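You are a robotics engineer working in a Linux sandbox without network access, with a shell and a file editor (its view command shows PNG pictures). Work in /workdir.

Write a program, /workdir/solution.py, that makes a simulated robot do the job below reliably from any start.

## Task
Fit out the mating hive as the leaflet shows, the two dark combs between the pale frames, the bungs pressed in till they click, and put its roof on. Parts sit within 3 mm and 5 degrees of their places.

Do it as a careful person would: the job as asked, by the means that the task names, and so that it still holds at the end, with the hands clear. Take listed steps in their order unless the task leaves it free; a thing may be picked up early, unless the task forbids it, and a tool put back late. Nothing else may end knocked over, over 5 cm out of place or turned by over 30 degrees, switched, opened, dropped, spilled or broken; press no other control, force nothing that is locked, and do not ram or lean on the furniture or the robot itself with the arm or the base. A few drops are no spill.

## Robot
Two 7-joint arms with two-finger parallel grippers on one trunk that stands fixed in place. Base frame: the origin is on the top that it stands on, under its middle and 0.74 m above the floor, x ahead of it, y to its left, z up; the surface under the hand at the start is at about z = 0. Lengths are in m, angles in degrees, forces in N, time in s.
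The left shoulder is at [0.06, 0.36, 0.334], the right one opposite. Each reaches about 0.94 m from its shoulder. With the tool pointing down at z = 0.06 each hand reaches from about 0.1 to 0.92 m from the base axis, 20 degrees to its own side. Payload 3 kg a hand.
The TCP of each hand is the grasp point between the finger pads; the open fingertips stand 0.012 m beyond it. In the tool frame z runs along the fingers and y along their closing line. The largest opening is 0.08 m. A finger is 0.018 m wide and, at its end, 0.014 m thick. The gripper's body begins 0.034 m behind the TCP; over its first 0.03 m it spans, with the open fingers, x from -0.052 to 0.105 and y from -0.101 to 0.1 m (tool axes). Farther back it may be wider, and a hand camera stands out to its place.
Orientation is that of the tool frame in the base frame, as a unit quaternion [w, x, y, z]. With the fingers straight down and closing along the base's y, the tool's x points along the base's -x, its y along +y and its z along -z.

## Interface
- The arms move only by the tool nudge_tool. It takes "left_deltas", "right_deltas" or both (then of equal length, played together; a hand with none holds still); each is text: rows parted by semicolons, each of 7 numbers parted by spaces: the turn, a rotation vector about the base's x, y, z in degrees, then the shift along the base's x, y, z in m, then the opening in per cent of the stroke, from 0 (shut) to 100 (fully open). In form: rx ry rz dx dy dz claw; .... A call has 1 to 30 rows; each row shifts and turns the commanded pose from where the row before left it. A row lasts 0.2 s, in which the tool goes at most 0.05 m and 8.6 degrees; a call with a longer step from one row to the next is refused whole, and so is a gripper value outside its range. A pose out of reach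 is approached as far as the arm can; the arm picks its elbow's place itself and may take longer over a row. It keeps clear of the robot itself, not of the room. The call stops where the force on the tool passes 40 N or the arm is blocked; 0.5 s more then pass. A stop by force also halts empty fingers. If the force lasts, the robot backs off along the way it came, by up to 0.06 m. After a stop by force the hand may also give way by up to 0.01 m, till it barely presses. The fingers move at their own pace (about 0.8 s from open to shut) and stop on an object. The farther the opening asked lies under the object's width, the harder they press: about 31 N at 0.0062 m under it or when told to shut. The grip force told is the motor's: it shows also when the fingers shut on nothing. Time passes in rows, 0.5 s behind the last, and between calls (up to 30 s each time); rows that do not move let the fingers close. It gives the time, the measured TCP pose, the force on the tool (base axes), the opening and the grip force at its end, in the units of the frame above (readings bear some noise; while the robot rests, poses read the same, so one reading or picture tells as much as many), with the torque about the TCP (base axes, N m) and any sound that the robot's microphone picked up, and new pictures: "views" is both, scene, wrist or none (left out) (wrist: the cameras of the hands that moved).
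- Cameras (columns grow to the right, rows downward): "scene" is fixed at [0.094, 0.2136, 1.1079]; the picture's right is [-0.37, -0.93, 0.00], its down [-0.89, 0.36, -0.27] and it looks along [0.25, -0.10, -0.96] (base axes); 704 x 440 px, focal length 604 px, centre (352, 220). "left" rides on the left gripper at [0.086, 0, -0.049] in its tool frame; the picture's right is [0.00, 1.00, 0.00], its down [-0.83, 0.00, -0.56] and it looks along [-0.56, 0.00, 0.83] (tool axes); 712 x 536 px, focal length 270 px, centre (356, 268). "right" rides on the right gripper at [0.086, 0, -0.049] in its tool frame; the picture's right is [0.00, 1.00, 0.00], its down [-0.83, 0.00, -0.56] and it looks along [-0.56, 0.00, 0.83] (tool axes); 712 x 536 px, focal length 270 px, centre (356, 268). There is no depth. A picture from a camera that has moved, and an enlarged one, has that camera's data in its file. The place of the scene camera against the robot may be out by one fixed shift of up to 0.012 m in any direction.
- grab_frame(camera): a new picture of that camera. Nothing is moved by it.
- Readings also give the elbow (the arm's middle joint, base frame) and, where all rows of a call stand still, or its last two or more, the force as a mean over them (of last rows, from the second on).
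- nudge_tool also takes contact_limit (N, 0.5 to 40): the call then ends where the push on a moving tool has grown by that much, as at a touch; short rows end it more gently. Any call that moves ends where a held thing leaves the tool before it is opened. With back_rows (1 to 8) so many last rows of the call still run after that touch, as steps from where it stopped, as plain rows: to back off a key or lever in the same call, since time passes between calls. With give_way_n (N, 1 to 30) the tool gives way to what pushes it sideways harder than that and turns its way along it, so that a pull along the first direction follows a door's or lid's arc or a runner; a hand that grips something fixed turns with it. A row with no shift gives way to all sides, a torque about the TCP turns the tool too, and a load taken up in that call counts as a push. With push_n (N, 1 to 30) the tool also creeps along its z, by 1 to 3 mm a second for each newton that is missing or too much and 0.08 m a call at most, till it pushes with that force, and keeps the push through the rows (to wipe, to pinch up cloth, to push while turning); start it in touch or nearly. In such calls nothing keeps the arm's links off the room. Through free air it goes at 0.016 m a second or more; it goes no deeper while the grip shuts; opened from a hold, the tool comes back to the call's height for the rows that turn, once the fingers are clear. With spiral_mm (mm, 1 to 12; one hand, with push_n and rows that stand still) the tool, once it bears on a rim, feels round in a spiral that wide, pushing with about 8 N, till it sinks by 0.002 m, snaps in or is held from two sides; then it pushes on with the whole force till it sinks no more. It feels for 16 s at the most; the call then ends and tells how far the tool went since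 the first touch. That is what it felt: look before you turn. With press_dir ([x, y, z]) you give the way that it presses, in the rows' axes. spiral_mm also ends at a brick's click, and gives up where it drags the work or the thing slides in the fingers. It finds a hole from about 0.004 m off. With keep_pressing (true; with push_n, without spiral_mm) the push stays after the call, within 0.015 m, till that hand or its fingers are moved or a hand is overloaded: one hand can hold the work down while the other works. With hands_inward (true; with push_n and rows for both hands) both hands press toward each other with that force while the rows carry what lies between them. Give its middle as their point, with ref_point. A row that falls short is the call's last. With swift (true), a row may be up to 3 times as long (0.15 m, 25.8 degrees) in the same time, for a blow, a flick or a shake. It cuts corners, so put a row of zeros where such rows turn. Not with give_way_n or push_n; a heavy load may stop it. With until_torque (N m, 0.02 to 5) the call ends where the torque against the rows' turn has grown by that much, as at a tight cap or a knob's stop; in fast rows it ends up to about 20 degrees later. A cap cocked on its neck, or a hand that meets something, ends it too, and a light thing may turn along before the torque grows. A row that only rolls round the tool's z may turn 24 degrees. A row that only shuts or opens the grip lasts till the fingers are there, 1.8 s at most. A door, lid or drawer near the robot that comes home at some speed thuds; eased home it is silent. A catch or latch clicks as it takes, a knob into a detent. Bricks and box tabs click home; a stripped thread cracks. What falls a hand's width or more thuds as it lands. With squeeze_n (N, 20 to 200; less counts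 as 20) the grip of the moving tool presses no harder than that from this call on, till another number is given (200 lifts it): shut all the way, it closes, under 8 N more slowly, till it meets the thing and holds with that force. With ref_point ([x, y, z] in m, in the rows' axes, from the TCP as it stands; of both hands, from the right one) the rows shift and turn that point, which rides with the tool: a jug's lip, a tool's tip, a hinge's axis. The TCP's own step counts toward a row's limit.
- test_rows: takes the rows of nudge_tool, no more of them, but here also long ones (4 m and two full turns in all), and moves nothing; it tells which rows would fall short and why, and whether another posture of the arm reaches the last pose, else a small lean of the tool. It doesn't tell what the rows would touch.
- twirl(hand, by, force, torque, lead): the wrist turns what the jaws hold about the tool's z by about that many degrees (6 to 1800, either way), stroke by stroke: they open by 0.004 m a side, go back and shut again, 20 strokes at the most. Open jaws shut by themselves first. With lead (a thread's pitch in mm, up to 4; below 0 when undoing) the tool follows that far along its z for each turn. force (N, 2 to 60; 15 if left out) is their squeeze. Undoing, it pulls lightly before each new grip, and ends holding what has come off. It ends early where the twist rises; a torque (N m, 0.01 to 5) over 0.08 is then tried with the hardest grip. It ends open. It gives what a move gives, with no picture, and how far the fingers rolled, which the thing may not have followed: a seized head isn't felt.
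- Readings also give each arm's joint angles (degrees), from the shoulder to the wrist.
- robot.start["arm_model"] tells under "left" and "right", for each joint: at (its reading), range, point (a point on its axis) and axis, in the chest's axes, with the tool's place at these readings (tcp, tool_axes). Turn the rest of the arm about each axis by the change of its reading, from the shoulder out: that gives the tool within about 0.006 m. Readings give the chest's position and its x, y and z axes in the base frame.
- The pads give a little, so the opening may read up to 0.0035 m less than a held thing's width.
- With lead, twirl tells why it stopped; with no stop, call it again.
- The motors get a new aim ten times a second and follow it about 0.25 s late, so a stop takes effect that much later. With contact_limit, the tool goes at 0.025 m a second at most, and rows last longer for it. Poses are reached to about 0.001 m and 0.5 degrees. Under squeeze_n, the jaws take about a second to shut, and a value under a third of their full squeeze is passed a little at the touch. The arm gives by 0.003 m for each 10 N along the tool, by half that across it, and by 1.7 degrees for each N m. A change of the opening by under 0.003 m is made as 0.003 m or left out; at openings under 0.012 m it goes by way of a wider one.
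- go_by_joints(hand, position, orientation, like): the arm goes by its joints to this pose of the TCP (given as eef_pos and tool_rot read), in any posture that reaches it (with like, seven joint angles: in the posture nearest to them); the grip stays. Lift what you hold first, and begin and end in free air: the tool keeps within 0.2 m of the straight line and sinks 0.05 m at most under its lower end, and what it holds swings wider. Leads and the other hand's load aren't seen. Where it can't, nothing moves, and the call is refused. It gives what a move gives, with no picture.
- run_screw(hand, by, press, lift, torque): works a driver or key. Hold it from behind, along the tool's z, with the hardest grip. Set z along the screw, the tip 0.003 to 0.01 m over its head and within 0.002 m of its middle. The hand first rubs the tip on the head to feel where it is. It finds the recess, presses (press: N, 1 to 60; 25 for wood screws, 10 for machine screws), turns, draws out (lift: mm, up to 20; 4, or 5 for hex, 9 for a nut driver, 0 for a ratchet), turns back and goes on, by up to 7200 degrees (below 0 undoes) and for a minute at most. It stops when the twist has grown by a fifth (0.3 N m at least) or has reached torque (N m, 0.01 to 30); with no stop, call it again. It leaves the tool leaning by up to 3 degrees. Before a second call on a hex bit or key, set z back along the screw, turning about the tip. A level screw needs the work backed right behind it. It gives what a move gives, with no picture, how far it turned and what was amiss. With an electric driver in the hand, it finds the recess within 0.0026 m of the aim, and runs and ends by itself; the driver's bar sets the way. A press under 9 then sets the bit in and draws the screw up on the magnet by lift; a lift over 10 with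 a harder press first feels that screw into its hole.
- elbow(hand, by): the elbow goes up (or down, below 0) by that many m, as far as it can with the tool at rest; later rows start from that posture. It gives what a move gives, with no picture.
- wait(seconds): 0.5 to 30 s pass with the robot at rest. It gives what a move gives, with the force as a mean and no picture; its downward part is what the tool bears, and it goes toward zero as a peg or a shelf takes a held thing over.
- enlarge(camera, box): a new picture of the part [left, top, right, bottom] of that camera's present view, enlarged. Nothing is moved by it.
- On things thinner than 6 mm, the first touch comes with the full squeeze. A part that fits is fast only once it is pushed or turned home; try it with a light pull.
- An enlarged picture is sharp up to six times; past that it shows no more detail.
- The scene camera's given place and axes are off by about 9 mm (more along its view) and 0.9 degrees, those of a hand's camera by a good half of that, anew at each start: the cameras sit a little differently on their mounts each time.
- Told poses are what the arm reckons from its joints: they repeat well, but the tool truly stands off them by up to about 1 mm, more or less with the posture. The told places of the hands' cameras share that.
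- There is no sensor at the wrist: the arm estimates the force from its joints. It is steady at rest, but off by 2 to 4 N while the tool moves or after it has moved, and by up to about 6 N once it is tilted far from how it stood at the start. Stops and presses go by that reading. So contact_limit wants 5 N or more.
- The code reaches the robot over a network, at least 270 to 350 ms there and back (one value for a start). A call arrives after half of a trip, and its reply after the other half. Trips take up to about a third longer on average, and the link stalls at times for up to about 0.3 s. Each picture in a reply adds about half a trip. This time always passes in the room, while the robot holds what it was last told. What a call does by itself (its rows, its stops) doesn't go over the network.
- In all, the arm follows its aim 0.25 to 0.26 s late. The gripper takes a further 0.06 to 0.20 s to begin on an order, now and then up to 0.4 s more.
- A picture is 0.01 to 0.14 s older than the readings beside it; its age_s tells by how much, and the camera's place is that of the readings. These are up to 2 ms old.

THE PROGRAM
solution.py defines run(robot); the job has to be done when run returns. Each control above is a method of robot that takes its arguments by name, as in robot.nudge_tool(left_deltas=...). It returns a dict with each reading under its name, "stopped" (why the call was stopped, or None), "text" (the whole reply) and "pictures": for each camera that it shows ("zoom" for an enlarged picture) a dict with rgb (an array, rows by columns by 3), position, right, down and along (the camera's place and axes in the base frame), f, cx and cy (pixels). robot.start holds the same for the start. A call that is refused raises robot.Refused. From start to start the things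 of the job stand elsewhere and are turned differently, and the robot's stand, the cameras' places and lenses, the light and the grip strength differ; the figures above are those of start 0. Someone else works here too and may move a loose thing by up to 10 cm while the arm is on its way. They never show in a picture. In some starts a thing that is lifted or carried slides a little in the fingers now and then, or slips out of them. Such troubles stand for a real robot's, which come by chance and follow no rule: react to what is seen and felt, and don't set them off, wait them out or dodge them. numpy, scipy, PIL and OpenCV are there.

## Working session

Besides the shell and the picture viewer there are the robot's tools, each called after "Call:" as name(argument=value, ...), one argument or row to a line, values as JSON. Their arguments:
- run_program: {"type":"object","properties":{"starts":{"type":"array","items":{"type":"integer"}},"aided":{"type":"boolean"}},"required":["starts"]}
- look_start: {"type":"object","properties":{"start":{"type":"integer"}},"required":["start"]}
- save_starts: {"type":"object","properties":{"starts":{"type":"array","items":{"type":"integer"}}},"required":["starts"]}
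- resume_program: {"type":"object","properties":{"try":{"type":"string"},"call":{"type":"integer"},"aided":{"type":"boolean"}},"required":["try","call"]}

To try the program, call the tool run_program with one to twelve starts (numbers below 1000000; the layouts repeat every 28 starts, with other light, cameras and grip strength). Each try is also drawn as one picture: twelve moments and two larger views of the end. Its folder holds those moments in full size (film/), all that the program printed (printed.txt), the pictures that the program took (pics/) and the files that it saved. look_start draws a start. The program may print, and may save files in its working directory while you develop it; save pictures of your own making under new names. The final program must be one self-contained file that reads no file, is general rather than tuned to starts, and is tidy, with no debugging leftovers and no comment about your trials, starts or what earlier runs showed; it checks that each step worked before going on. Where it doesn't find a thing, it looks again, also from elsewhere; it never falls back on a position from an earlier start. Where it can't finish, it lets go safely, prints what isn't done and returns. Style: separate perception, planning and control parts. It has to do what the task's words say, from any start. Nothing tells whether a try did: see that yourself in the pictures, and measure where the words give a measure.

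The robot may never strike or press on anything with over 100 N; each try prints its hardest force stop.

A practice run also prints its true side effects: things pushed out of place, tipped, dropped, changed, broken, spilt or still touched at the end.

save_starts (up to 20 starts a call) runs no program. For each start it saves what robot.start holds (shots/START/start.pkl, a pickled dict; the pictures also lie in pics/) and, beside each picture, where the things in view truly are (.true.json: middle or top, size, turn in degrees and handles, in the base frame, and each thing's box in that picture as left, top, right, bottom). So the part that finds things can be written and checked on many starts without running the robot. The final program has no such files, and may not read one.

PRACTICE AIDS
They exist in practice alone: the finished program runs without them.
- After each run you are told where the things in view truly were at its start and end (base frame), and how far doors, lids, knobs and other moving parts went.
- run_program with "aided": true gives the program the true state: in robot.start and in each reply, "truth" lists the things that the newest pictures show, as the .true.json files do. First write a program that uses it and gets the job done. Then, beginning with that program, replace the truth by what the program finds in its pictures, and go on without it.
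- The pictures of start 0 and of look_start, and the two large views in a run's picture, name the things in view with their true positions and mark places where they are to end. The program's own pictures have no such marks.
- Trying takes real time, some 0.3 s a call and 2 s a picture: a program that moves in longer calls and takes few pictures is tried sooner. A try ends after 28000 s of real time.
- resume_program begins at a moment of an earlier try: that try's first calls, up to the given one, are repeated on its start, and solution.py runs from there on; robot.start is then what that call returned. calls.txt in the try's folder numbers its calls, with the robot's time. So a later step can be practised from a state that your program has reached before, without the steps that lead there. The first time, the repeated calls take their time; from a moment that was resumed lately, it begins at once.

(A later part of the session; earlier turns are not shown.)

Call:
run_program(
  starts=[1045,1046,1047,1048,1049,1050,1051,1052,1053,1054],
  aided=true,
)

```text
start 1045: the program ran to its end; ended at 479 s after 134 calls; force stops 0; side effects: none; picture: runs/040_start1045/film.png
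truly, at the start (base frame, m): foundation frame middle [0.461, 0.159, 0.058], turned -81.0 degrees; comb frame middle [0.474, 0.08, 0.058], turned -81.0 degrees; comb frame middle [0.48, 0.041, 0.058], turned -81.0 degrees; foundation frame middle [0.468, 0.12, 0.058], turned -81.0 degrees; queen excluder middle [0.486, 0.001, 0.064], turned -81.0 degrees; entrance gate middle [0.552, -0.29, 0.004], turned 1.0 degrees; syrup feeder middle [0.437, -0.241, 0.053], turned -156.0 degrees; crown board middle [0.194, -0.519, 0.013], turned 12.0 degrees; hive roof middle [0.469, -0.553, 0.032], turned -95.0 degrees; cork bung middle [0.335, -0.025, 0.012], turned -98.0 degrees; cork bung middle [0.254, 0.058, 0.012], turned -32.0 degrees; frame rack middle [0.477, 0.061, 0.014], turned -81.0 degrees; mating hive middle [0.258, -0.25, 0.069], turned -90.0 degrees; leaflet middle [0.684, -0.25, 0.133], turned -90.0 degrees
truly, at the end (base frame, m): foundation frame middle [0.461, 0.159, 0.058], turned -81.0 degrees; comb frame middle [0.474, 0.08, 0.058], turned -81.0 degrees; comb frame middle [0.48, 0.041, 0.058], turned -81.0 degrees; foundation frame middle [0.468, 0.12, 0.058], turned -81.0 degrees; queen excluder middle [0.476, -0.149, 0.003], turned -80.0 degrees; entrance gate middle [0.552, -0.29, 0.004], turned 1.0 degrees; syrup feeder middle [0.199, -0.014, 0.053], turned -90.0 degrees; crown board middle [0.194, -0.519, 0.013], turned 12.0 degrees; hive roof middle [0.469, -0.553, 0.032], turned -95.0 degrees; cork bung middle [0.335, -0.025, 0.012], turned -98.0 degrees; cork bung middle [0.254, 0.058, 0.012], turned -32.0 degrees
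excluder: the excluder slipped out of the left hand
excluder: there is no way to take the excluder to its seat
excluder: there is no way to take the excluder to its seat
excluder: there is no way to take the excluder to its seat
FAILED the excluder could not be fitted at None
END False

start 1046: the program ran to its end; ended at 414 s after 121 calls; force stops 0; side effects: none; picture: runs/040_start1046/film.png
truly, at the start (base frame, m): foundation frame middle [0.446, 0.168, 0.058], turned -74.0 degrees; comb frame middle [0.468, 0.091, 0.058], turned -74.0 degrees; comb frame middle [0.478, 0.052, 0.058], turned -74.0 degrees; foundation frame middle [0.457, 0.129, 0.058], turned -74.0 degrees; queen excluder middle [0.489, 0.013, 0.064], turned -74.0 degrees; entrance gate middle [0.194, -0.01, 0.004], turned 167.0 degrees; syrup feeder middle [0.42, -0.251, 0.053], turned 171.0 degrees; crown board middle [0.243, -0.543, 0.013], turned -79.0 degrees; hive roof middle [0.469, -0.534, 0.032], turned -87.0 degrees; cork bung middle [0.346, 0.021, 0.012], turned -90.0 degrees; cork bung middle [0.275, 0.028, 0.012], turned -75.0 degrees; leaflet middle [0.684, -0.25, 0.133], turned -90.0 degrees; frame rack middle [0.473, 0.071, 0.014], turned -74.0 degrees; mating hive middle [0.258, -0.25, 0.069], turned -90.0 degrees
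truly, at the end (base frame, m): foundation frame middle [0.446, 0.168, 0.058], turned -74.0 degrees; comb frame middle [0.468, 0.091, 0.058], turned -74.0 degrees; comb frame middle [0.478, 0.052, 0.058], turned -74.0 degrees; foundation frame middle [0.457, 0.129, 0.058], turned -74.0 degrees; queen excluder middle [0.474, -0.208, 0.003], turned 160.0 degrees; entrance gate middle [0.194, -0.01, 0.004], turned 167.0 degrees; crown board middle [0.243, -0.543, 0.013], turned -79.0 degrees; hive roof middle [0.469, -0.534, 0.032], turned -87.0 degrees; cork bung middle [0.346, 0.021, 0.012], turned -90.0 degrees; cork bung middle [0.275, 0.028, 0.012], turned -75.0 degrees
excluder: the excluder slipped out of the left hand
excluder: the excluder is not where it was
excluder: there is no way to take the excluder to its seat
excluder: there is no way to take the excluder to its seat
excluder: there is no way to take the excluder to its seat
FAILED the excluder could not be fitted at None
END False

start 1047: the program ran to its end; ended at 505 s after 143 calls; force stops 0; side effects: none; picture: runs/040_start1047/film.png
truly, at the start (base frame, m): foundation frame middle [0.487, 0.52, 0.058], turned -78.0 degrees; comb frame middle [0.504, 0.442, 0.058], turned -78.0 degrees; comb frame middle [0.512, 0.403, 0.058], turned -78.0 degrees; foundation frame middle [0.496, 0.481, 0.058], turned -78.0 degrees; queen excluder middle [0.521, 0.364, 0.064], turned -78.0 degrees; entrance gate middle [0.27, 0.493, 0.004], turned -145.0 degrees; syrup feeder middle [0.273, 0.316, 0.053], turned -91.0 degrees; crown board middle [0.174, -0.146, 0.013], turned 171.0 degrees; hive roof middle [0.524, 0.013, 0.032], turned -90.0 degrees; cork bung middle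 [0.366, 0.417, 0.012], turned -87.0 degrees; cork bung middle [0.371, 0.51, 0.012], turned 122.0 degrees; leaflet middle [0.737, 0.132, 0.133], turned -90.0 degrees; frame rack middle [0.508, 0.423, 0.014], turned -78.0 degrees; mating hive middle [0.307, 0.1, 0.069], turned -90.0 degrees
truly, at the end (base frame, m): foundation frame middle [0.487, 0.52, 0.058], turned -78.0 degrees; comb frame middle [0.504, 0.442, 0.058], turned -78.0 degrees; comb frame middle [0.512, 0.403, 0.058], turned -78.0 degrees; foundation frame middle [0.496, 0.481, 0.058], turned -78.0 degrees; queen excluder middle [0.52, 0.199, 0.003], turned 103.0 degrees; entrance gate middle [0.27, 0.493, 0.004], turned -145.0 degrees; syrup feeder middle [0.273, 0.316, 0.053], turned -91.0 degrees; crown board middle [0.174, -0.146, 0.013], turned 171.0 degrees; hive roof middle [0.48, -0.23, 0.032], turned -90.0 degrees; cork bung middle [0.366, 0.417, 0.012], turned -87.0 degrees; cork bung middle [0.371, 0.51, 0.012], turned 122.0 degrees; frame rack middle [0.508, 0.422, 0.014], turned -78.0 degrees
excluder: the excluder slipped out of the left hand
excluder: there is no way to take the excluder to its seat
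excluder: there is no way to take the excluder to its seat
excluder: there is no way to take the excluder to its seat
FAILED the excluder could not be fitted at None
END False

start 1048: the program ran to its end; ended at 193 s after 76 calls; force stops 0; side effects: none; picture: runs/040_start1048/film.png
truly, at the start (base frame, m): foundation frame middle [0.48, 0.159, 0.058], turned -93.0 degrees; comb frame middle [0.475, 0.079, 0.058], turned -93.0 degrees; comb frame middle [0.473, 0.039, 0.058], turned -93.0 degrees; foundation frame middle [0.477, 0.119, 0.058], turned -93.0 degrees; queen excluder middle [0.471, -0.001, 0.064], turned -93.0 degrees; entrance gate middle [0.533, -0.235, 0.004], turned -163.0 degrees; syrup feeder middle [0.215, -0.038, 0.053], turned -71.0 degrees; crown board middle [0.228, -0.552, 0.013], turned -69.0 degrees; hive roof middle [0.49, -0.538, 0.032], turned -83.0 degrees; cork bung middle [0.355, 0.066, 0.012], turned -94.0 degrees; cork bung middle [0.33, -0.015, 0.012], turned -71.0 degrees; leaflet middle [0.723, -0.292, 0.133], turned -87.0 degrees; mating hive middle [0.308, -0.25, 0.069], turned -90.0 degrees; frame rack middle [0.474, 0.059, 0.014], turned -93.0 degrees
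truly, at the end (base frame, m): foundation frame middle [0.48, 0.159, 0.058], turned -93.0 degrees; comb frame middle [0.475, 0.079, 0.058], turned -93.0 degrees; comb frame middle [0.473, 0.039, 0.058], turned -93.0 degrees; foundation frame middle [0.477, 0.119, 0.058], turned -93.0 degrees; queen excluder middle [0.324, -0.291, 0.068], turned -90.0 degrees; entrance gate middle [0.533, -0.235, 0.004], turned -163.0 degrees; syrup feeder middle [0.215, -0.038, 0.053], turned -71.0 degrees; crown board middle [0.228, -0.552, 0.013], turned -69.0 degrees; hive roof middle [0.49, -0.538, 0.032], turned -83.0 degrees; cork bung middle [0.355, 0.066, 0.012], turned -94.0 degrees; cork bung middle [0.33, -0.015, 0.012], turned -71.0 degrees; mating hive middle [0.307, -0.249, 0.069], turned -90.0 degrees; leaflet middle [0.723, -0.292, 0.133], turned -87.0 degrees
excluder: the excluder slipped out of the left hand
END True

start 1049: the program ran to its end; ended at 242 s after 63 calls; force stops 0; side effects: none; picture: runs/040_start1049/film.png
truly, at the start (base frame, m): foundation frame middle [0.531, 0.294, 0.058], turned -90.0 degrees; comb frame middle [0.531, 0.214, 0.058], turned -90.0 degrees; comb frame middle [0.531, 0.174, 0.058], turned -90.0 degrees; foundation frame middle [0.531, 0.254, 0.058], turned -90.0 degrees; queen excluder middle [0.53, 0.134, 0.064], turned -90.0 degrees; entrance gate middle [0.303, 0.358, 0.004], turned 126.0 degrees; syrup feeder middle [0.512, -0.051, 0.053], turned 79.0 degrees; crown board middle [0.275, -0.451, 0.013], turned -128.0 degrees; hive roof middle [0.521, -0.371, 0.032], turned -88.0 degrees; cork bung middle [0.316, 0.108, 0.012], turned -88.0 degrees; cork bung middle [0.275, 0.174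, 0.012], turned -105.0 degrees; leaflet middle [0.734, -0.1, 0.133], turned -90.0 degrees; frame rack middle [0.531, 0.194, 0.014], turned -90.0 degrees; mating hive middle [0.308, -0.1, 0.069], turned -90.0 degrees
truly, at the end (base frame, m): foundation frame middle [0.531, 0.294, 0.058], turned -90.0 degrees; comb frame middle [0.531, 0.214, 0.058], turned -90.0 degrees; comb frame middle [0.531, 0.174, 0.058], turned -90.0 degrees; foundation frame middle [0.531, 0.254, 0.058], turned -90.0 degrees; queen excluder middle [0.335, -0.073, 0.015], turned 1.0 degrees; entrance gate middle [0.303, 0.358, 0.004], turned 126.0 degrees; syrup feeder middle [0.512, -0.051, 0.053], turned 79.0 degrees; crown board middle [0.275, -0.451, 0.013], turned -128.0 degrees; hive roof middle [0.521, -0.371, 0.032], turned -88.0 degrees; cork bung middle [0.316, 0.108, 0.012], turned -88.0 degrees; cork bung middle [0.275, 0.174, 0.012], turned -105.0 degrees
excluder: the excluder slipped out of the left hand
excluder: there is no way to take the excluder to its seat
excluder: there is no way to take the excluder to its seat
excluder: there is no way to take the excluder to its seat
FAILED the excluder could not be fitted at None
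END False

start 1050: the program ran to its end; ended at 499 s after 145 calls; force stops 0; side effects: none; picture: runs/040_start1050/film.png
truly, at the start (base frame, m): foundation frame middle [0.478, 0.343, 0.058], turned -91.0 degrees; comb frame middle [0.476, 0.263, 0.058], turned -91.0 degrees; comb frame middle [0.475, 0.223, 0.058], turned -91.0 degrees; foundation frame middle [0.477, 0.303, 0.058], turned -91.0 degrees; queen excluder middle [0.475, 0.183, 0.064], turned -91.0 degrees; entrance gate middle [0.158, 0.175, 0.004], turned -45.0 degrees; syrup feeder middle [0.45, 0.041, 0.053], turned 100.0 degrees; crown board middle [0.239, -0.385, 0.013], turned -92.0 degrees; hive roof middle [0.444, -0.343, 0.032], turned -86.0 degrees; cork bung middle [0.345, 0.191, 0.012], turned -116.0 degrees; cork bung middle [0.299, 0.34, 0.012], turned 42.0 degrees; leaflet middle [0.676, -0.033, 0.133], turned -88.0 degrees; frame rack middle [0.476, 0.243, 0.014], turned -91.0 degrees
truly, at the end (base frame, m): foundation frame middle [0.478, 0.343, 0.058], turned -91.0 degrees; comb frame middle [0.476, 0.263, 0.058], turned -91.0 degrees; comb frame middle [0.477, 0.223, 0.058], turned -91.0 degrees; foundation frame middle [0.477, 0.303, 0.058], turned -91.0 degrees; queen excluder middle [0.279, 0.323, 0.003], turned -71.0 degrees; entrance gate middle [0.158, 0.175, 0.004], turned -45.0 degrees; syrup feeder middle [0.45, 0.041, 0.053], turned 100.0 degrees; crown board middle [0.239, -0.385, 0.013], turned -92.0 degrees; hive roof middle [0.444, -0.343, 0.032], turned -86.0 degrees; cork bung middle [0.21, 0.142, 0.012], turned -23.0 degrees; cork bung middle [0.48, -0.097, 0.012], turned 38.0 degrees; frame rack middle [0.476, 0.243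, 0.014], turned -91.0 degrees
excluder: the excluder slipped out of the left hand
excluder: there is no way to take the excluder to its seat
excluder: there is no way to take the excluder to its seat
excluder: there is no way to take the excluder to its seat
FAILED the excluder could not be fitted at None
END False

start 1051: the program ran to its end; ended at 612 s after 175 calls; force stops 0; side effects: none; picture: runs/040_start1051/film.png
truly, at the start (base frame, m): foundation frame middle [0.467, 0.177, 0.058], turned -95.0 degrees; comb frame middle [0.461, 0.097, 0.058], turned -95.0 degrees; comb frame middle [0.457, 0.058, 0.058], turned -95.0 degrees; foundation frame middle [0.464, 0.137, 0.058], turned -95.0 degrees; queen excluder middle [0.454, 0.018, 0.064], turned -95.0 degrees; entrance gate middle [0.461, -0.201, 0.004], turned -86.0 degrees; syrup feeder middle [0.195, -0.002, 0.053], turned -167.0 degrees; crown board middle [0.18, -0.562, 0.013], turned 140.0 degrees; hive roof middle [0.468, -0.574, 0.032], turned -85.0 degrees; cork bung middle [0.291, 0.058, 0.012], turned 143.0 degrees; cork bung middle [0.299, 0.168, 0.012], turned -118.0 degrees; mating hive middle [0.258, -0.25, 0.069], turned -90.0 degrees; leaflet middle [0.684, -0.25, 0.133], turned -90.0 degrees; frame rack middle [0.459, 0.078, 0.014], turned -95.0 degrees
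truly, at the end (base frame, m): foundation frame middle [0.467, 0.177, 0.058], turned -95.0 degrees; comb frame middle [0.461, 0.098, 0.058], turned -95.0 degrees; comb frame middle [0.457, 0.057, 0.058], turned -95.0 degrees; foundation frame middle [0.464, 0.137, 0.058], turned -95.0 degrees; queen excluder middle [0.47, -0.149, 0.003], turned -96.0 degrees; entrance gate middle [0.478, -0.287, 0.004], turned -90.0 degrees; syrup feeder middle [0.195, -0.002, 0.053], turned -167.0 degrees; crown board middle [0.18, -0.562, 0.013], turned 140.0 degrees; hive roof middle [0.468, -0.574, 0.032], turned -85.0 degrees; cork bung middle [0.291, 0.058, 0.012], turned 143.0 degrees; cork bung middle [0.299, 0.168, 0.012], turned -118.0 degrees
excluder: the excluder slipped out of the left hand
excluder: there is no way to take the excluder to its seat
excluder: there is no way to take the excluder to its seat
excluder: there is no way to take the excluder to its seat
FAILED the excluder could not be fitted at None
END False

start 1052: the program ran to its end; ended at 471 s after 133 calls; force stops 0; side effects: none; picture: runs/040_start1052/film.png
truly, at the start (base frame, m): foundation frame middle [0.547, 0.427, 0.058], turned -110.0 degrees; comb frame middle [0.52, 0.352, 0.058], turned -110.0 degrees; comb frame middle [0.506, 0.315, 0.058], turned -110.0 degrees; foundation frame middle [0.533, 0.39, 0.058], turned -110.0 degrees; queen excluder middle [0.493, 0.277, 0.064], turned -110.0 degrees; entrance gate middle [0.469, -0.018, 0.012], turned -13.0 degrees; syrup feeder middle [0.548, -0.038, 0.053], turned 170.0 degrees; crown board middle [0.269, -0.227, 0.013], turned 0.0 degrees; hive roof middle [0.511, -0.348, 0.032], turned -90.0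 degrees; cork bung middle [0.373, 0.231, 0.012], turned -69.0 degrees; cork bung middle [0.264, 0.353, 0.012], turned -93.0 degrees; mating hive middle [0.308, 0.0, 0.069], turned -90.0 degrees; frame rack middle [0.513, 0.333, 0.014], turned -110.0 degrees; leaflet middle [0.734, 0.0, 0.133], turned -90.0 degrees
truly, at the end (base frame, m): foundation frame middle [0.547, 0.427, 0.058], turned -110.0 degrees; comb frame middle [0.52, 0.352, 0.058], turned -110.0 degrees; comb frame middle [0.506, 0.314, 0.058], turned -110.0 degrees; foundation frame middle [0.533, 0.389, 0.058], turned -110.0 degrees; queen excluder middle [0.525, 0.099, 0.003], turned -114.0 degrees; entrance gate middle [0.469, -0.018, 0.012], turned -13.0 degrees; syrup feeder middle [0.32, -0.563, 0.053], turned -180.0 degrees; crown board middle [0.269, -0.227, 0.013], turned 0.0 degrees; hive roof middle [0.511, -0.348, 0.032], turned -90.0 degrees; cork bung middle [0.373, 0.231, 0.012], turned -69.0 degrees; cork bung middle [0.264, 0.353, 0.012], turned -93.0 degrees; frame rack middle [0.513, 0.333, 0.014], turned -110.0 degrees
excluder: the excluder slipped out of the left hand
excluder: there is no way to take the excluder to its seat
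excluder: there is no way to take the excluder to its seat
excluder: there is no way to take the excluder to its seat
FAILED the excluder could not be fitted at None
END False

start 1053: the program ran to its end; ended at 610 s after 122 calls; force stops 0; side effects: none; picture: runs/040_start1053/film.png
truly, at the start (base frame, m): foundation frame middle [0.479, 0.496, 0.058], turned -94.0 degrees; comb frame middle [0.474, 0.416, 0.058], turned -94.0 degrees; comb frame middle [0.471, 0.376, 0.058], turned -94.0 degrees; foundation frame middle [0.476, 0.456, 0.058], turned -94.0 degrees; queen excluder middle [0.468, 0.336, 0.064], turned -94.0 degrees; entrance gate middle [0.66, 0.376, 0.004], turned 76.0 degrees; syrup feeder middle [0.486, 0.09, 0.053], turned -12.0 degrees; crown board middle [0.178, -0.175, 0.013], turned 87.0 degrees; hive roof middle [0.512, -0.2, 0.032], turned -90.0 degrees; cork bung middle [0.345, 0.368, 0.012], turned -69.0 degrees; cork bung middle [0.318, 0.484, 0.012], turned -139.0 degrees; leaflet middle [0.724, 0.074, 0.133], turned -88.0 degrees; mating hive middle [0.307, 0.1, 0.069], turned -90.0 degrees; frame rack middle [0.472, 0.396, 0.014], turned -94.0 degrees
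truly, at the end (base frame, m): foundation frame middle [0.479, 0.496, 0.058], turned -94.0 degrees; comb frame middle [0.474, 0.416, 0.058], turned -94.0 degrees; comb frame middle [0.471, 0.376, 0.058], turned -94.0 degrees; foundation frame middle [0.476, 0.456, 0.058], turned -94.0 degrees; queen excluder middle [0.591, 0.169, 0.093], turned -91.0 degrees; entrance gate middle [0.66, 0.376, 0.004], turned 76.0 degrees; syrup feeder middle [0.486, 0.09, 0.053], turned -12.0 degrees; crown board middle [0.178, -0.175, 0.013], turned 87.0 degrees; hive roof middle [0.512, -0.2, 0.032], turned -90.0 degrees; cork bung middle [0.345, 0.368, 0.012], turned -69.0 degrees; cork bung middle [0.318, 0.484, 0.012], turned -139.0 degrees; frame rack middle [0.472, 0.396, 0.014], turned -94.0 degrees
excluder: the excluder slipped out of the left hand
excluder: the excluder isn't found
excluder: the excluder isn't found
excluder: the excluder isn't found
FAILED the excluder could not be fitted at None
END False

start 1054: the program ran to its end; ended at 212 s after 88 calls; force stops 0; side effects: none; picture: runs/040_start1054/film.png
truly, at the start (base frame, m): foundation frame middle [0.514, 0.485, 0.058], turned -93.0 degrees; comb frame middle [0.509, 0.405, 0.058], turned -93.0 degrees; comb frame middle [0.507, 0.365, 0.058], turned -93.0 degrees; foundation frame middle [0.512, 0.445, 0.058], turned -93.0 degrees; queen excluder middle [0.505, 0.325, 0.064], turned -93.0 degrees; entrance gate middle [0.282, 0.295, 0.004], turned -100.0 degrees; syrup feeder middle [0.491, 0.155, 0.053], turned 94.0 degrees; crown board middle [0.242, -0.163, 0.013], turned 168.0 degrees; hive roof middle [0.519, -0.179, 0.032], turned -91.0 degrees; cork bung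 middle [0.362, 0.412, 0.012], turned 62.0 degrees; cork bung middle [0.26, 0.51, 0.012], turned -51.0 degrees; frame rack middle [0.508, 0.385, 0.014], turned -93.0 degrees; mating hive middle [0.308, 0.1, 0.069], turned -90.0 degrees; leaflet middle [0.731, 0.079, 0.133], turned -90.0 degrees
truly, at the end (base frame, m): foundation frame middle [0.514, 0.485, 0.058], turned -93.0 degrees; comb frame middle [0.509, 0.405, 0.058], turned -93.0 degrees; comb frame middle [0.507, 0.365, 0.058], turned -93.0 degrees; foundation frame middle [0.512, 0.445, 0.058], turned -93.0 degrees; queen excluder middle [0.326, 0.058, 0.068], turned -90.0 degrees; entrance gate middle [0.282, 0.295, 0.004], turned -100.0 degrees; syrup feeder middle [0.491, 0.155, 0.053], turned 94.0 degrees; crown board middle [0.242, -0.163, 0.013], turned 168.0 degrees; hive roof middle [0.519, -0.179, 0.032], turned -91.0 degrees; cork bung middle [0.362, 0.412, 0.012], turned 62.0 degrees; cork bung middle [0.26, 0.51, 0.012], turned -51.0 degrees; mating hive middle [0.307, 0.1, 0.069], turned -90.0 degrees; leaflet middle [0.731, 0.079, 0.133], turned -90.0 degrees
excluder: the excluder slipped out of the left hand
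END True
```

```bash
cd /workdir; for s in 1045 1046 1047 1050 1051 1052; do echo $s; grep -E "^(LIES|PLAN)" runs/040_start$s/log.txt | cut -c1-75 | awk '{printf "%s | ", $0} END{print ""}' | sed 's/excluder//g; s/up \[[^]]*\]//g; s/  */ /g' | cut -c1-420; done; cat dev/draw.py | head -30
```

```text
1045
PLAN fit left cost 3.1 tilt 0 (0, 0, 102) w6 4.6s | LIES #47 mid [479. -68. 26.] | PLAN slide right cost 1.1 d=[-0.66 7.91 28.93] r=[0. 0. 0.] 20.3s | LIES #64 mid [491. -94. 22.] | PLAN relay feeder right cost 3.6 tilt 15 (0, 0, 100) w12 45.3s | LIES #83 mid [491. -94. 22.] | PLAN slide left cost 0.8 d=[-47.16 17.36 55.67] r=[0. 0. 0.] 13. | LIES #117 mid [ 476. -149. 4.] | LIES #125 mid [ 476. -149. 4.] | LIES #133
1046
PLAN fit left cost 3.2 tilt 0 (0, 0, 102) w6 4.5s | LIES #47 mid [ 525. -140. 18.] | PLAN relay feeder left cost 4.2 tilt 15 (0, 0, 100) w12 91.0s | LIES #67 mid [ 525. -140. 18.] | PLAN slide left cost 1.6 d=[99.71 1.08 7.52] r=[0. 0. 0.] 13.3s | LIES #79 mid [ 511. -145. 3.] | PLAN slide left cost 1.6 d=[-74.11 -0.25 -11.51] r=[0. 0. 0.] 8.9 | LIES #103 mid [ 475. -208. 3.] | LIES #112 mid [ 474. -208. 4.] | LIES #
1047
PLAN fit left cost 2.1 tilt -0 (0, 0, 102) w6 4.7s | LIES #45 mid [555. 283. 22.] | PLAN slide left cost 1.0 d=[ 38.31 -10.26 30.45] r=[0. 0. 0.] 18. | LIES #74 mid [538. 243. 4.] | PLAN slide left cost 1.9 d=[28.56 0.12 -9.18] r=[0. 0. 0.] 22.7s | LIES #91 mid [514. 228. 3.] | PLAN relay roof right cost 2.2 tilt 0 (0, 0, 54) w16 29.4s | LIES #110 mid [514. 228. 3.] | PLAN slide left cost 1.6 d=[ -1.19 0.13 -29.98] r
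1050
PLAN fit left cost 2.0 tilt -0 (0, 0, 102) w6 3.1s | LIES #45 mid [337. 195. 19.] | PLAN relay second bung right cost 6.1 tilt 0 (0, 0, 15) w34 39.8s | LIES #70 mid [337. 195. 19.] | PLAN slide right cost 2.5 d=[ 5.1 8.85 99.48] r=[0. 0. 0.] 15.6s | LIES #108 mid [292. 276. 4.] | PLAN slide right cost 2.6 d=[ 3.9 -0.3 -49.85] r=[0. 0. 0.] 20 | LIES #125 mid [279. 324. 3.] | LIES #136 mid [280. 324. 4.] | LIES #144 mi
1051
PLAN fit left cost 3.1 tilt -0 (0, 0, 102) w6 5.0s | LIES #47 mid [460. -24. 31.] | PLAN relay gate left cost 3.0 tilt 0 (0, 0, 65) w60 38.2s | LIES #67 mid [460. -24. 31.] | PLAN slide right cost 1.6 d=[-16.21 0.24 -98.68] r=[0. 0. 0.] 14 | LIES #103 mid [ 462. -140. 4.] | PLAN slide left cost 0.9 d=[-24.69 0.12 17.04] r=[0. 0. 0.] 19. | LIES #121 mid [ 486. -124. 4.] | PLAN relay gate right cost 2.4 tilt 15 (0, 0, 
1052
PLAN fit left cost 2.1 tilt -0 (0, 0, 102) w6 5.4s | LIES #45 mid [474. 186. 19.] | PLAN slide right cost 1.8 d=[ 67.8 -8.46 -30.93] r=[0. 0. 0.] 26 | LIES #79 mid [524. 130. 3.] | PLAN relay feeder right cost 3.3 tilt 15 (0, 0, 100) w12 47.8s | LIES #99 mid [524. 130. 3.] | PLAN slide right cost 1.0 d=[-10.2 -0.01 -28.21] r=[0. 0. 0.] 25 | LIES #115 mid [526. 100. 3.] | LIES #124 mid [525. 99. 4.] | LIES #132 mid [5
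# draw.py case... -> /tmp/m.jpg : boxes near the part, oblique + top view
from case import *
def render(sc,part,extra=(),az=-60,el=35,size=330,span=0.42):
    c=part.middle if part.pose is not None else np.array([.4,0,0]); im=np.full((size,size,3),235,np.uint8)
    R=(turn('x',-(90-el))@turn('z',-az-90))[:3,:3]; polys=[]
    sets=[(t.boxes,(60,60,230) if t is part else tuple(int(v) for v in np.random.default_rng(len(t.name)).integers(110,220,3))) for t in sc.known()]+[(Scene.FEET,(90,90,90))]+[(b,(60,190,60)) for b in extra]
    for B,col in sets:
        for cen,ax,h in zip(B.centres,B.axes,B.halves):
            if np.linalg.norm(cen-c)>0.5: continue
            for k in range(3):
                i,j=(k+1)%3,(k+2)%3
                for s in(-1,1):
                    n=R@(s*ax[:,k])
                    if n[2]<=0: continue
                    ni,nj=max(1,int(h[i]/.008)),max(1,int(h[j]/.008))
                    us,vs=np.linspace(-1,1,ni+1),np.linspace(-1,1,nj+1)
                    for a in range(ni):
                        for b in range(nj):
                            P=np.array([cen+s*h[k]*ax[:,k]+u*h[i]*ax[:,i]+v*h[j]*ax[:,j] for u,v in((us[a],vs[b]),(us[a+1],vs[b]),(us[a+1],vs[b+1]),(us[a],vs[b+1]))])
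                            Q=(P-c)@R.T; polys.append((Q[:,2].mean(),Q,tuple(int(x*(.55+.3*n[2]+.15*n[0])) for x in col)))
    for _,Q,col in sorted(polys,key=lambda p:p[0]):
        cv2.fillConvexPoly(im,np.int32(np.c_[Q[:,0],-Q[:,1]]/span*size+size/2),col)
    return im
if __name__=='__main__':
    ims=[]
    for a in sys.argv[1:]:
        j,part=case(a); im=render(j.scene,part,az=-160,el=55); cv2.putText(im,a[4:],(3,16),0,.55,(0,0,0),2); ims.append(im)
    grid(ims,4,'/tmp/m.jpg',None)
```

```bash
cd /workdir; ls; ls dev; ls runs | tail -30; wc -l src/*.py; cat dev/mk.sh; cat dev/resume.sh; cat dev/build.sh
```

```text
__pycache__
dev
pics
runs
shots
solution.py
src
src_026
src_028
src_031
src_033
src_034
src_037
src_038
src_039
start0
a.jpg
a.png
b.jpg
build.sh
c2left.npy
cal.py
cal1.py
cal2.py
case.py
col.pkl
col.py
data.py
det.py
det2.py
draw.py
dv.py
e1.py
ed.py
ev.sh
fake.py
fall.py
falls.pkl
falls.py
fcases.py
flat.py
fs.py
ftest.py
gset.py
gtest.py
hook.py
inject.py
inject_ex.py
lg.sh
lib0.py
m0.jpg
m1.jpg
m2.jpg
m2.py
m3.py
meas.py
mem.py
mk.sh
mont.py
notch.py
ov.py
ovs.py
plan.py
plog.py
pm.py
py
rdraw.py
resume.sh
room.py
routes.py
selfc.py
sol.py
st.py
sum.sh
sv.py
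t1.py
t2.py
tab.py
tipprobe.py
top.py
vf.py
why.py
038_start225
038_start228
038_start229
038_start230
038_start231
038_start232
038_start233
038_start234
038_start235
039_start237
039_start238
039_start242
039_start246
039_start251
039_start255
039_start256
039_start257
039_start258
039_start262
040_start1045
040_start1046
040_start1047
040_start1048
040_start1049
040_start1050
040_start1051
040_start1052
040_start1053
040_start1054
999_start0
   218 src/a_geometry.py
   492 src/b_things.py
   317 src/c_vision.py
   318 src/d_detect.py
   110 src/e_arm.py
   683 src/f_planner.py
   177 src/g_control.py
   445 src/h_job.py
  2760 total
#!/bin/sh
# usage: mk.sh [probe.py]  -> solution.py with the development hook
cd /workdir; cat src/*.py > dev/sol.py; cat src/*.py dev/hook.py $1 > solution.py; python3 -m py_compile solution.py
#!/bin/sh
# usage: resume.sh RUN NN [extra.py] -> solution.py that goes on from state NN of a run; prints the call to resume from
cd /workdir
cat > /tmp/probe_resume.py <<EOP

_RUN, _STATE = "/workdir/runs/$1", "$2"
def resumed_job(robot):
    import glob
    st = _pickle.load(open(f"{_RUN}/state{_STATE}.pkl", "rb"))
    last = st.get("reply") or _pickle.load(open(f"{_RUN}/v{st['call']:03d}.pkl", "rb"))["reply"]
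    class R:
        Refused = robot.Refused
        start = {**last, **{k: v for k, v in robot.start.items() if k != "pictures"}, "pictures": {h: dict(position=[0,0,0], right=[1,0,0], down=[0,1,0], along=[0,0,1]) for h in HANDS}}
        def __getattr__(self, n): return getattr(robot, n)
    job = Job(R())
    _COUNT[0] = st["call"]
    by = {t.name: t for t in job.scene.things}
    for n, p in st["poses"].items(): by[n].pose = p
    job.scene.centre, job.scene.fitted = st["centre"], [by[n] for n in st["fitted"]]
    for h, (off, col, mount, aim, opening) in zip(job.hands, st["hands"]):
        h.camera.offset, h.camera.table_colour, h.mount, h.aim, h.opening = off, col, mount, aim, opening
    job.survey = lambda: None
    return job
def run(robot):
    resumed_job(robot).run()
EOP
cat /tmp/probe_resume.py $3 > /tmp/probe_all.py
sh dev/mk.sh /tmp/probe_all.py
python3 -c "import pickle;print('call',pickle.load(open('runs/$1/state$2.pkl','rb'))['call'])"
#!/bin/sh
cd /workdir; cat src/*.py > dev/sol.py
```

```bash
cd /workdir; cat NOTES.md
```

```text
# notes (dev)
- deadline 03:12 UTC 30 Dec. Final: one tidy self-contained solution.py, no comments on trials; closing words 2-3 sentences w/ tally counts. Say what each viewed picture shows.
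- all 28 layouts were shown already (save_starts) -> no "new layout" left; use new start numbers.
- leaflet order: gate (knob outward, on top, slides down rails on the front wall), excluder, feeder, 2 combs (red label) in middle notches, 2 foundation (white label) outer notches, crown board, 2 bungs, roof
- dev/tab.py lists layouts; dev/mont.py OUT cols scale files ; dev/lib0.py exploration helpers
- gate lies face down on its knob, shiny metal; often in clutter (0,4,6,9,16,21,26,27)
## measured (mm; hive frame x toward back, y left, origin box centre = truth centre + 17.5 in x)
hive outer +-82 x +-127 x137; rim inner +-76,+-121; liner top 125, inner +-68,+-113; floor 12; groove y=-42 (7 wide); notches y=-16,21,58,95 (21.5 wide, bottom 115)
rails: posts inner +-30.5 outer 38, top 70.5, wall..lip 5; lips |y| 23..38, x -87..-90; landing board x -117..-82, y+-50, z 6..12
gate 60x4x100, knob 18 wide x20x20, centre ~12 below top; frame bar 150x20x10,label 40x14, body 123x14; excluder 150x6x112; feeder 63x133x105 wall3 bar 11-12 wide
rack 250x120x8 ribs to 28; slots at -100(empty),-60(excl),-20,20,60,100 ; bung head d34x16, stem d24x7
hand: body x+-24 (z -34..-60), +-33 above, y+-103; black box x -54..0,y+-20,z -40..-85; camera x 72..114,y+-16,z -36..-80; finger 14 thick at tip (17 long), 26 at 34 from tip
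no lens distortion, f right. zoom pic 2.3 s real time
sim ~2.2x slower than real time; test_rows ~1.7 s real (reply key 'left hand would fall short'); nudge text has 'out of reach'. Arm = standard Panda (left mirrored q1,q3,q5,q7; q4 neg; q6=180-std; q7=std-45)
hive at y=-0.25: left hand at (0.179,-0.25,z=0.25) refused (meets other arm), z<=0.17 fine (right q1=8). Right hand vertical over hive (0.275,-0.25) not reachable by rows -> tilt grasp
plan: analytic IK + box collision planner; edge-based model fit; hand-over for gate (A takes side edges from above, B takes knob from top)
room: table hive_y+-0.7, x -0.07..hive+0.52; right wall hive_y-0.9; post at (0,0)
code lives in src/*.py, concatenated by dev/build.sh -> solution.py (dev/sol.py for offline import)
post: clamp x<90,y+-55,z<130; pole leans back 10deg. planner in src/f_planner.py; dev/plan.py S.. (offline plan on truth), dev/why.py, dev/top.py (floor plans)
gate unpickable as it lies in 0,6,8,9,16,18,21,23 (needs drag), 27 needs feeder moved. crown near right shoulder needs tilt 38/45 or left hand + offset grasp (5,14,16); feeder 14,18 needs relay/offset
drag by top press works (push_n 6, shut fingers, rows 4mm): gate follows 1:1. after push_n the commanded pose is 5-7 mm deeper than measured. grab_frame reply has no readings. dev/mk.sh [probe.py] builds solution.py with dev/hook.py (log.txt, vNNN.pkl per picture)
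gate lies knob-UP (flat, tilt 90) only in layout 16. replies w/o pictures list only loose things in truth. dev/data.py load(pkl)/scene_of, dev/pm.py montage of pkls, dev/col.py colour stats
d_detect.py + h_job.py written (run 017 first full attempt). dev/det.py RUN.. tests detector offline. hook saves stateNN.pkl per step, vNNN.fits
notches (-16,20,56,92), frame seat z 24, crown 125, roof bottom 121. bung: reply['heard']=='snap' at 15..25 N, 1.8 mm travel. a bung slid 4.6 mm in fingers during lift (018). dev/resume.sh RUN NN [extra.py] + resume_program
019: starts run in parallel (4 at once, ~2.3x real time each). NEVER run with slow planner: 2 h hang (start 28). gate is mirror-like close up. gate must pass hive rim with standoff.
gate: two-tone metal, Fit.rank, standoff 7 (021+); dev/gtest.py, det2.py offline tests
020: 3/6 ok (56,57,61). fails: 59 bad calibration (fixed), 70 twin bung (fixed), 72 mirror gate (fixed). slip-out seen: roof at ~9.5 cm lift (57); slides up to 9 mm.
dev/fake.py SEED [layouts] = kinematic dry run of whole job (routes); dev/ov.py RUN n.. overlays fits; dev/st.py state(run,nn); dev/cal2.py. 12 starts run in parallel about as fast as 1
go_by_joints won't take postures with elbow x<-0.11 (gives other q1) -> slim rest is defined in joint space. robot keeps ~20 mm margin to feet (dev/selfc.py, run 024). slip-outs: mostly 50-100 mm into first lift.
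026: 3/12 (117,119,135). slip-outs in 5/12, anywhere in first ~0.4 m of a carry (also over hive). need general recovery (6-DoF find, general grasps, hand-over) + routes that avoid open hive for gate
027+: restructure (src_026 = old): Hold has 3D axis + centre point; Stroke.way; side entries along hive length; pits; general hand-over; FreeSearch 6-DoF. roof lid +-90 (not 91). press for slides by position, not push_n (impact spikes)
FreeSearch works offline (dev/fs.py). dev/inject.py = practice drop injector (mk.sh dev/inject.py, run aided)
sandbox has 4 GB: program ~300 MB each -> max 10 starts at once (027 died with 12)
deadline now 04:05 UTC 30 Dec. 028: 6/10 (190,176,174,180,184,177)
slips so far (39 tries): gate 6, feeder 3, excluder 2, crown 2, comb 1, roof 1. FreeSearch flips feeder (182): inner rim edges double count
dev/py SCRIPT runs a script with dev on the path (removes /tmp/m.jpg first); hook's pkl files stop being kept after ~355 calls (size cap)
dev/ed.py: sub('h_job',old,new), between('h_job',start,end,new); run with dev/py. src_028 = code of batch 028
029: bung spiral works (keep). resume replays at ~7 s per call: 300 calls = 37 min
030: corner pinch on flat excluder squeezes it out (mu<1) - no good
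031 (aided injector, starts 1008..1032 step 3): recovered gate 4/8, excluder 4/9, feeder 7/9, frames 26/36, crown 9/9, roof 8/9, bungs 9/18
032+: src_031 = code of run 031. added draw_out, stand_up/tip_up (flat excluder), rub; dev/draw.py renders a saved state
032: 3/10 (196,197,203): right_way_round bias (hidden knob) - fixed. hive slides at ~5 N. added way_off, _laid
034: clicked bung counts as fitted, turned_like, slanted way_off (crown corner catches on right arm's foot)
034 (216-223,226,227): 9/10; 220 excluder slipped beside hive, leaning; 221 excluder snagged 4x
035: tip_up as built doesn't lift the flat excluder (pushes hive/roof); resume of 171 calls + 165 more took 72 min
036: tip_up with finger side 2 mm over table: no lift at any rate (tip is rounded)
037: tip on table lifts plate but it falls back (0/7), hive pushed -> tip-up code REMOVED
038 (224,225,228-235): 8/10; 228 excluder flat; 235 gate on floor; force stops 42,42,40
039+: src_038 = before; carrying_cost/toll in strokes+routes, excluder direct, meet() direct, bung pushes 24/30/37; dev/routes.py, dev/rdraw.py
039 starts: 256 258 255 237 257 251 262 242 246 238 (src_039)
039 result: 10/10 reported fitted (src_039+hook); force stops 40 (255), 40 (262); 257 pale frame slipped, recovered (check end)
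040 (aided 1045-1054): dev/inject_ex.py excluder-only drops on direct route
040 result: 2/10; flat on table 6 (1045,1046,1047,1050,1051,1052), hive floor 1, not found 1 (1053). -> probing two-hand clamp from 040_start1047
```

```bash
cd /workdir; cat src/*.py > solution.py; python3 -m py_compile solution.py; awk 'length>120' solution.py | wc -l; cat src/a_geometry.py
```

```text
0
"""Fit out the mating hive in the leaflet's order.

The file has five parts: geometry, the things of the job, perception, planning and control.
Poses are 4 x 4 matrices in the base frame; lengths are in m and angles in degrees.
"""
import heapq
import itertools
from contextlib import contextmanager
from dataclasses import dataclass, field, replace
from functools import cached_property, lru_cache, partial

import cv2
import numpy as np
from scipy.optimize import least_squares
from scipy.spatial import KDTree
from scipy.spatial.transform import Rotation

MM = 0.001
HANDS = ("left", "right")
X, Y, Z = np.eye(3)


class Trouble(Exception):
    """A step did not work as planned."""


class OutOfReach(Trouble):
    """An arm can't get where it was to go."""


class Slip(Trouble):
    """A thing has slipped out of a hand."""


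class DeadEnd(Trouble):
    """There is no way on from the scene as it has been seen."""


# =====================================================================================
# Geometry
# =====================================================================================

def shift(x=0.0, y=0.0, z=0.0):
    pose = np.eye(4)
    pose[:3, 3] = x, y, z
    return pose


def turn(axis, degrees):
    pose = np.eye(4)
    pose[:3, :3] = Rotation.from_euler(axis, degrees, degrees=True).as_matrix()
    return pose


def about(axis, angles):
    """Rotation matrices about y or z for an array of angles in rad."""
    cos, sin, matrices = np.cos(angles), np.sin(angles), np.zeros(np.shape(angles) + (3, 3))
    i, j, k = (2, 0, 1) if axis == "y" else (0, 1, 2)
    matrices[..., i, i], matrices[..., j, j], matrices[..., k, k] = cos, cos, 1
    matrices[..., j, i], matrices[..., i, j] = sin, -sin
    return matrices


def from_twist(twist):
    """The pose of a shift (m) and a rotation vector (rad)."""
    pose = shift(*twist[:3])
    pose[:3, :3] = Rotation.from_rotvec(twist[3:]).as_matrix()
    return pose


def from_axes(y, z):
    """The turn that has these y and z axes."""
    pose = np.eye(4)
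    pose[:3, :3] = np.stack([np.cross(y, z), y, z], axis=1)
    return pose


def inverse(pose):
    result = np.eye(4)
    result[:3, :3] = pose[:3, :3].T
    result[:3, 3] = -pose[:3, :3].T @ pose[:3, 3]
    return result


def apply(pose, points):
    return np.asarray(points, float) @ pose[:3, :3].T + pose[:3, 3]


def unit(vectors):
    return vectors / np.maximum(np.linalg.norm(vectors, axis=-1, keepdims=True), 1e-12)


def rotation_between(start, end):
    """The rotation vector (degrees, base axes) that turns one pose into another."""
    return Rotation.from_matrix(end[:3, :3] @ start[:3, :3].T).as_rotvec(degrees=True)


def gap(start, end):
    """Distance and angle between two poses."""
    return np.linalg.norm(end[:3, 3] - start[:3, 3]), np.linalg.norm(rotation_between(start, end))


def close(one, two, distance, degrees):
    return bool(np.all(np.array(gap(one, two)) < (distance, degrees)))


def blend(start, end, share):
    pose = from_twist(np.r_[0, 0, 0, np.radians(rotation_between(start, end)) * share]) @ start
    pose[:3, 3] = start[:3, 3] + share * (end[:3, 3] - start[:3, 3])
    return pose


def line(start, end, step=0.02, angle=10.0):
    """Poses along the straight way, the start left out."""
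    distance, degrees = gap(start, end)
    count = max(1, int(np.ceil(max(distance / step, degrees / angle))))
    return [blend(start, end, i / count) for i in range(1, count + 1)]


def raised(pose, height):
    return shift(z=height) @ pose


def shift_between(start, end):
    return shift(*(end - start)[:3, 3])


def heading(vector):
    return np.degrees(np.arctan2(vector[1], vector[0]))


def wrap(degrees):
    return (degrees + 180.0) % 360.0 - 180.0


class Boxes:
    """A set of oriented boxes."""

    def __init__(self, centres, axes, halves):
        self.centres, self.axes, self.halves = centres, axes, halves

    @classmethod
    def of(cls, spans):
        """From rows of x0, x1, y0, y1, z0, z1 in mm."""
        spans = np.sort(np.array(spans, float).reshape(-1, 3, 2), axis=2) * MM
        return cls(spans.mean(2), np.tile(np.eye(3), (len(spans), 1, 1)), np.ptp(spans, axis=2) / 2)

    @classmethod
    def join(cls, sets):
        sets = [cls.of([])] + list(sets)
        return cls(*(np.concatenate([getattr(s, name) for s in sets]) for name in ("centres", "axes", "halves")))

    def at(self, pose):
        return Boxes(apply(pose, self.centres), pose[:3, :3] @ self.axes, self.halves)

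    def along(self, poses):
        """A copy at each of several poses."""
        poses = np.asarray(poses)
        centres = self.centres @ poses[:, :3, :3].transpose(0, 2, 1) + poses[:, None, :3, 3]
        axes = poses[:, None, :3, :3] @ self.axes
        return Boxes(centres.reshape(-1, 3), axes.reshape(-1, 3, 3), np.tile(self.halves, (len(poses), 1)))

    def corners(self):
        signs = np.array(list(itertools.product((-1, 1), repeat=3)))
        offsets = np.einsum("bij,bsj->bsi", self.axes, self.halves[:, None] * signs)
        return (self.centres[:, None] + offsets).reshape(-1, 3)

    def local(self, points):
        return ((points - self.centres[:, None]) @ self.axes).transpose(1, 0, 2)

    def distance(self, points):
        """Signed distance from each point to the nearest box."""
        excess = np.abs(self.local(points)) - self.halves
        distances = np.linalg.norm(np.maximum(excess, 0), axis=2) + np.minimum(excess.max(2), 0)
        return distances.min(1, initial=np.inf)

    def hide(self, eye, points):
        """Which points lie behind a box as seen from the eye."""
        origin = self.local(eye[None])
        ray = self.local(points) - origin
        ray[np.abs(ray) < 1e-9] = 1e-9
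        one, two = (-self.halves - origin) / ray, (self.halves - origin) / ray
        enter, leave = np.minimum(one, two).max(2), np.maximum(one, two).min(2)
        return ((enter < leave) & (enter > 0) & (enter < 1)).any(1)

    def cast(self, eye, rays):
        """How far unit rays go from the eye before they meet a box, and that box's index or -1."""
        ranges, indices = np.full(len(rays), np.inf), np.full(len(rays), -1)
        for index, (centre, axes, half) in enumerate(zip(self.centres, self.axes, self.halves)):
            toward = centre - eye
            spare = toward @ toward - half @ half
            near = np.nonzero(rays @ toward > (np.sqrt(spare) if spare > 0 else -np.inf))[0]
            one, two = ((toward @ axes + sign * half) / (rays[near] @ axes + 1e-12) for sign in (-1, 1))
            enter, leave = np.minimum(one, two).max(1), np.maximum(one, two).min(1)
            first = (enter < leave) & (enter > 0) & (enter < ranges[near])
            ranges[near[first]], indices[near[first]] = enter[first], index
        return ranges, indices

    def grown(self, margin):
        return Boxes(self.centres, self.axes, self.halves + margin)

    def clearance(self, other, enough=0.03):
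        """The gap to another set by separating axes; negative where they overlap."""
        offsets = other.centres[None] - self.centres[:, None]
        reach = [np.einsum("bij,bj->bi", np.abs(s.axes), s.halves) for s in (self, other)]
        mine, theirs = np.nonzero((np.abs(offsets) - reach[0][:, None] - reach[1][None]).max(2) < enough)
        if not len(mine):
            return enough
        a, b = self.axes[mine].transpose(0, 2, 1), other.axes[theirs].transpose(0, 2, 1)
        crossed = np.cross(a[:, :, None], b[:, None]).reshape(-1, 9, 3)
        crossed = np.where(np.linalg.norm(crossed, axis=2, keepdims=True) < 1e-6, a[:, :1], crossed)
        axes = unit(np.concatenate([a, b, crossed], axis=1))
        apart = np.abs(axes @ offsets[mine, theirs][..., None])
        apart -= np.abs(axes @ self.axes[mine]) @ self.halves[mine][..., None]
        apart -= np.abs(axes @ other.axes[theirs]) @ other.halves[theirs][..., None]
        return min(enough, apart.max(axis=(1, 2)).min())
```

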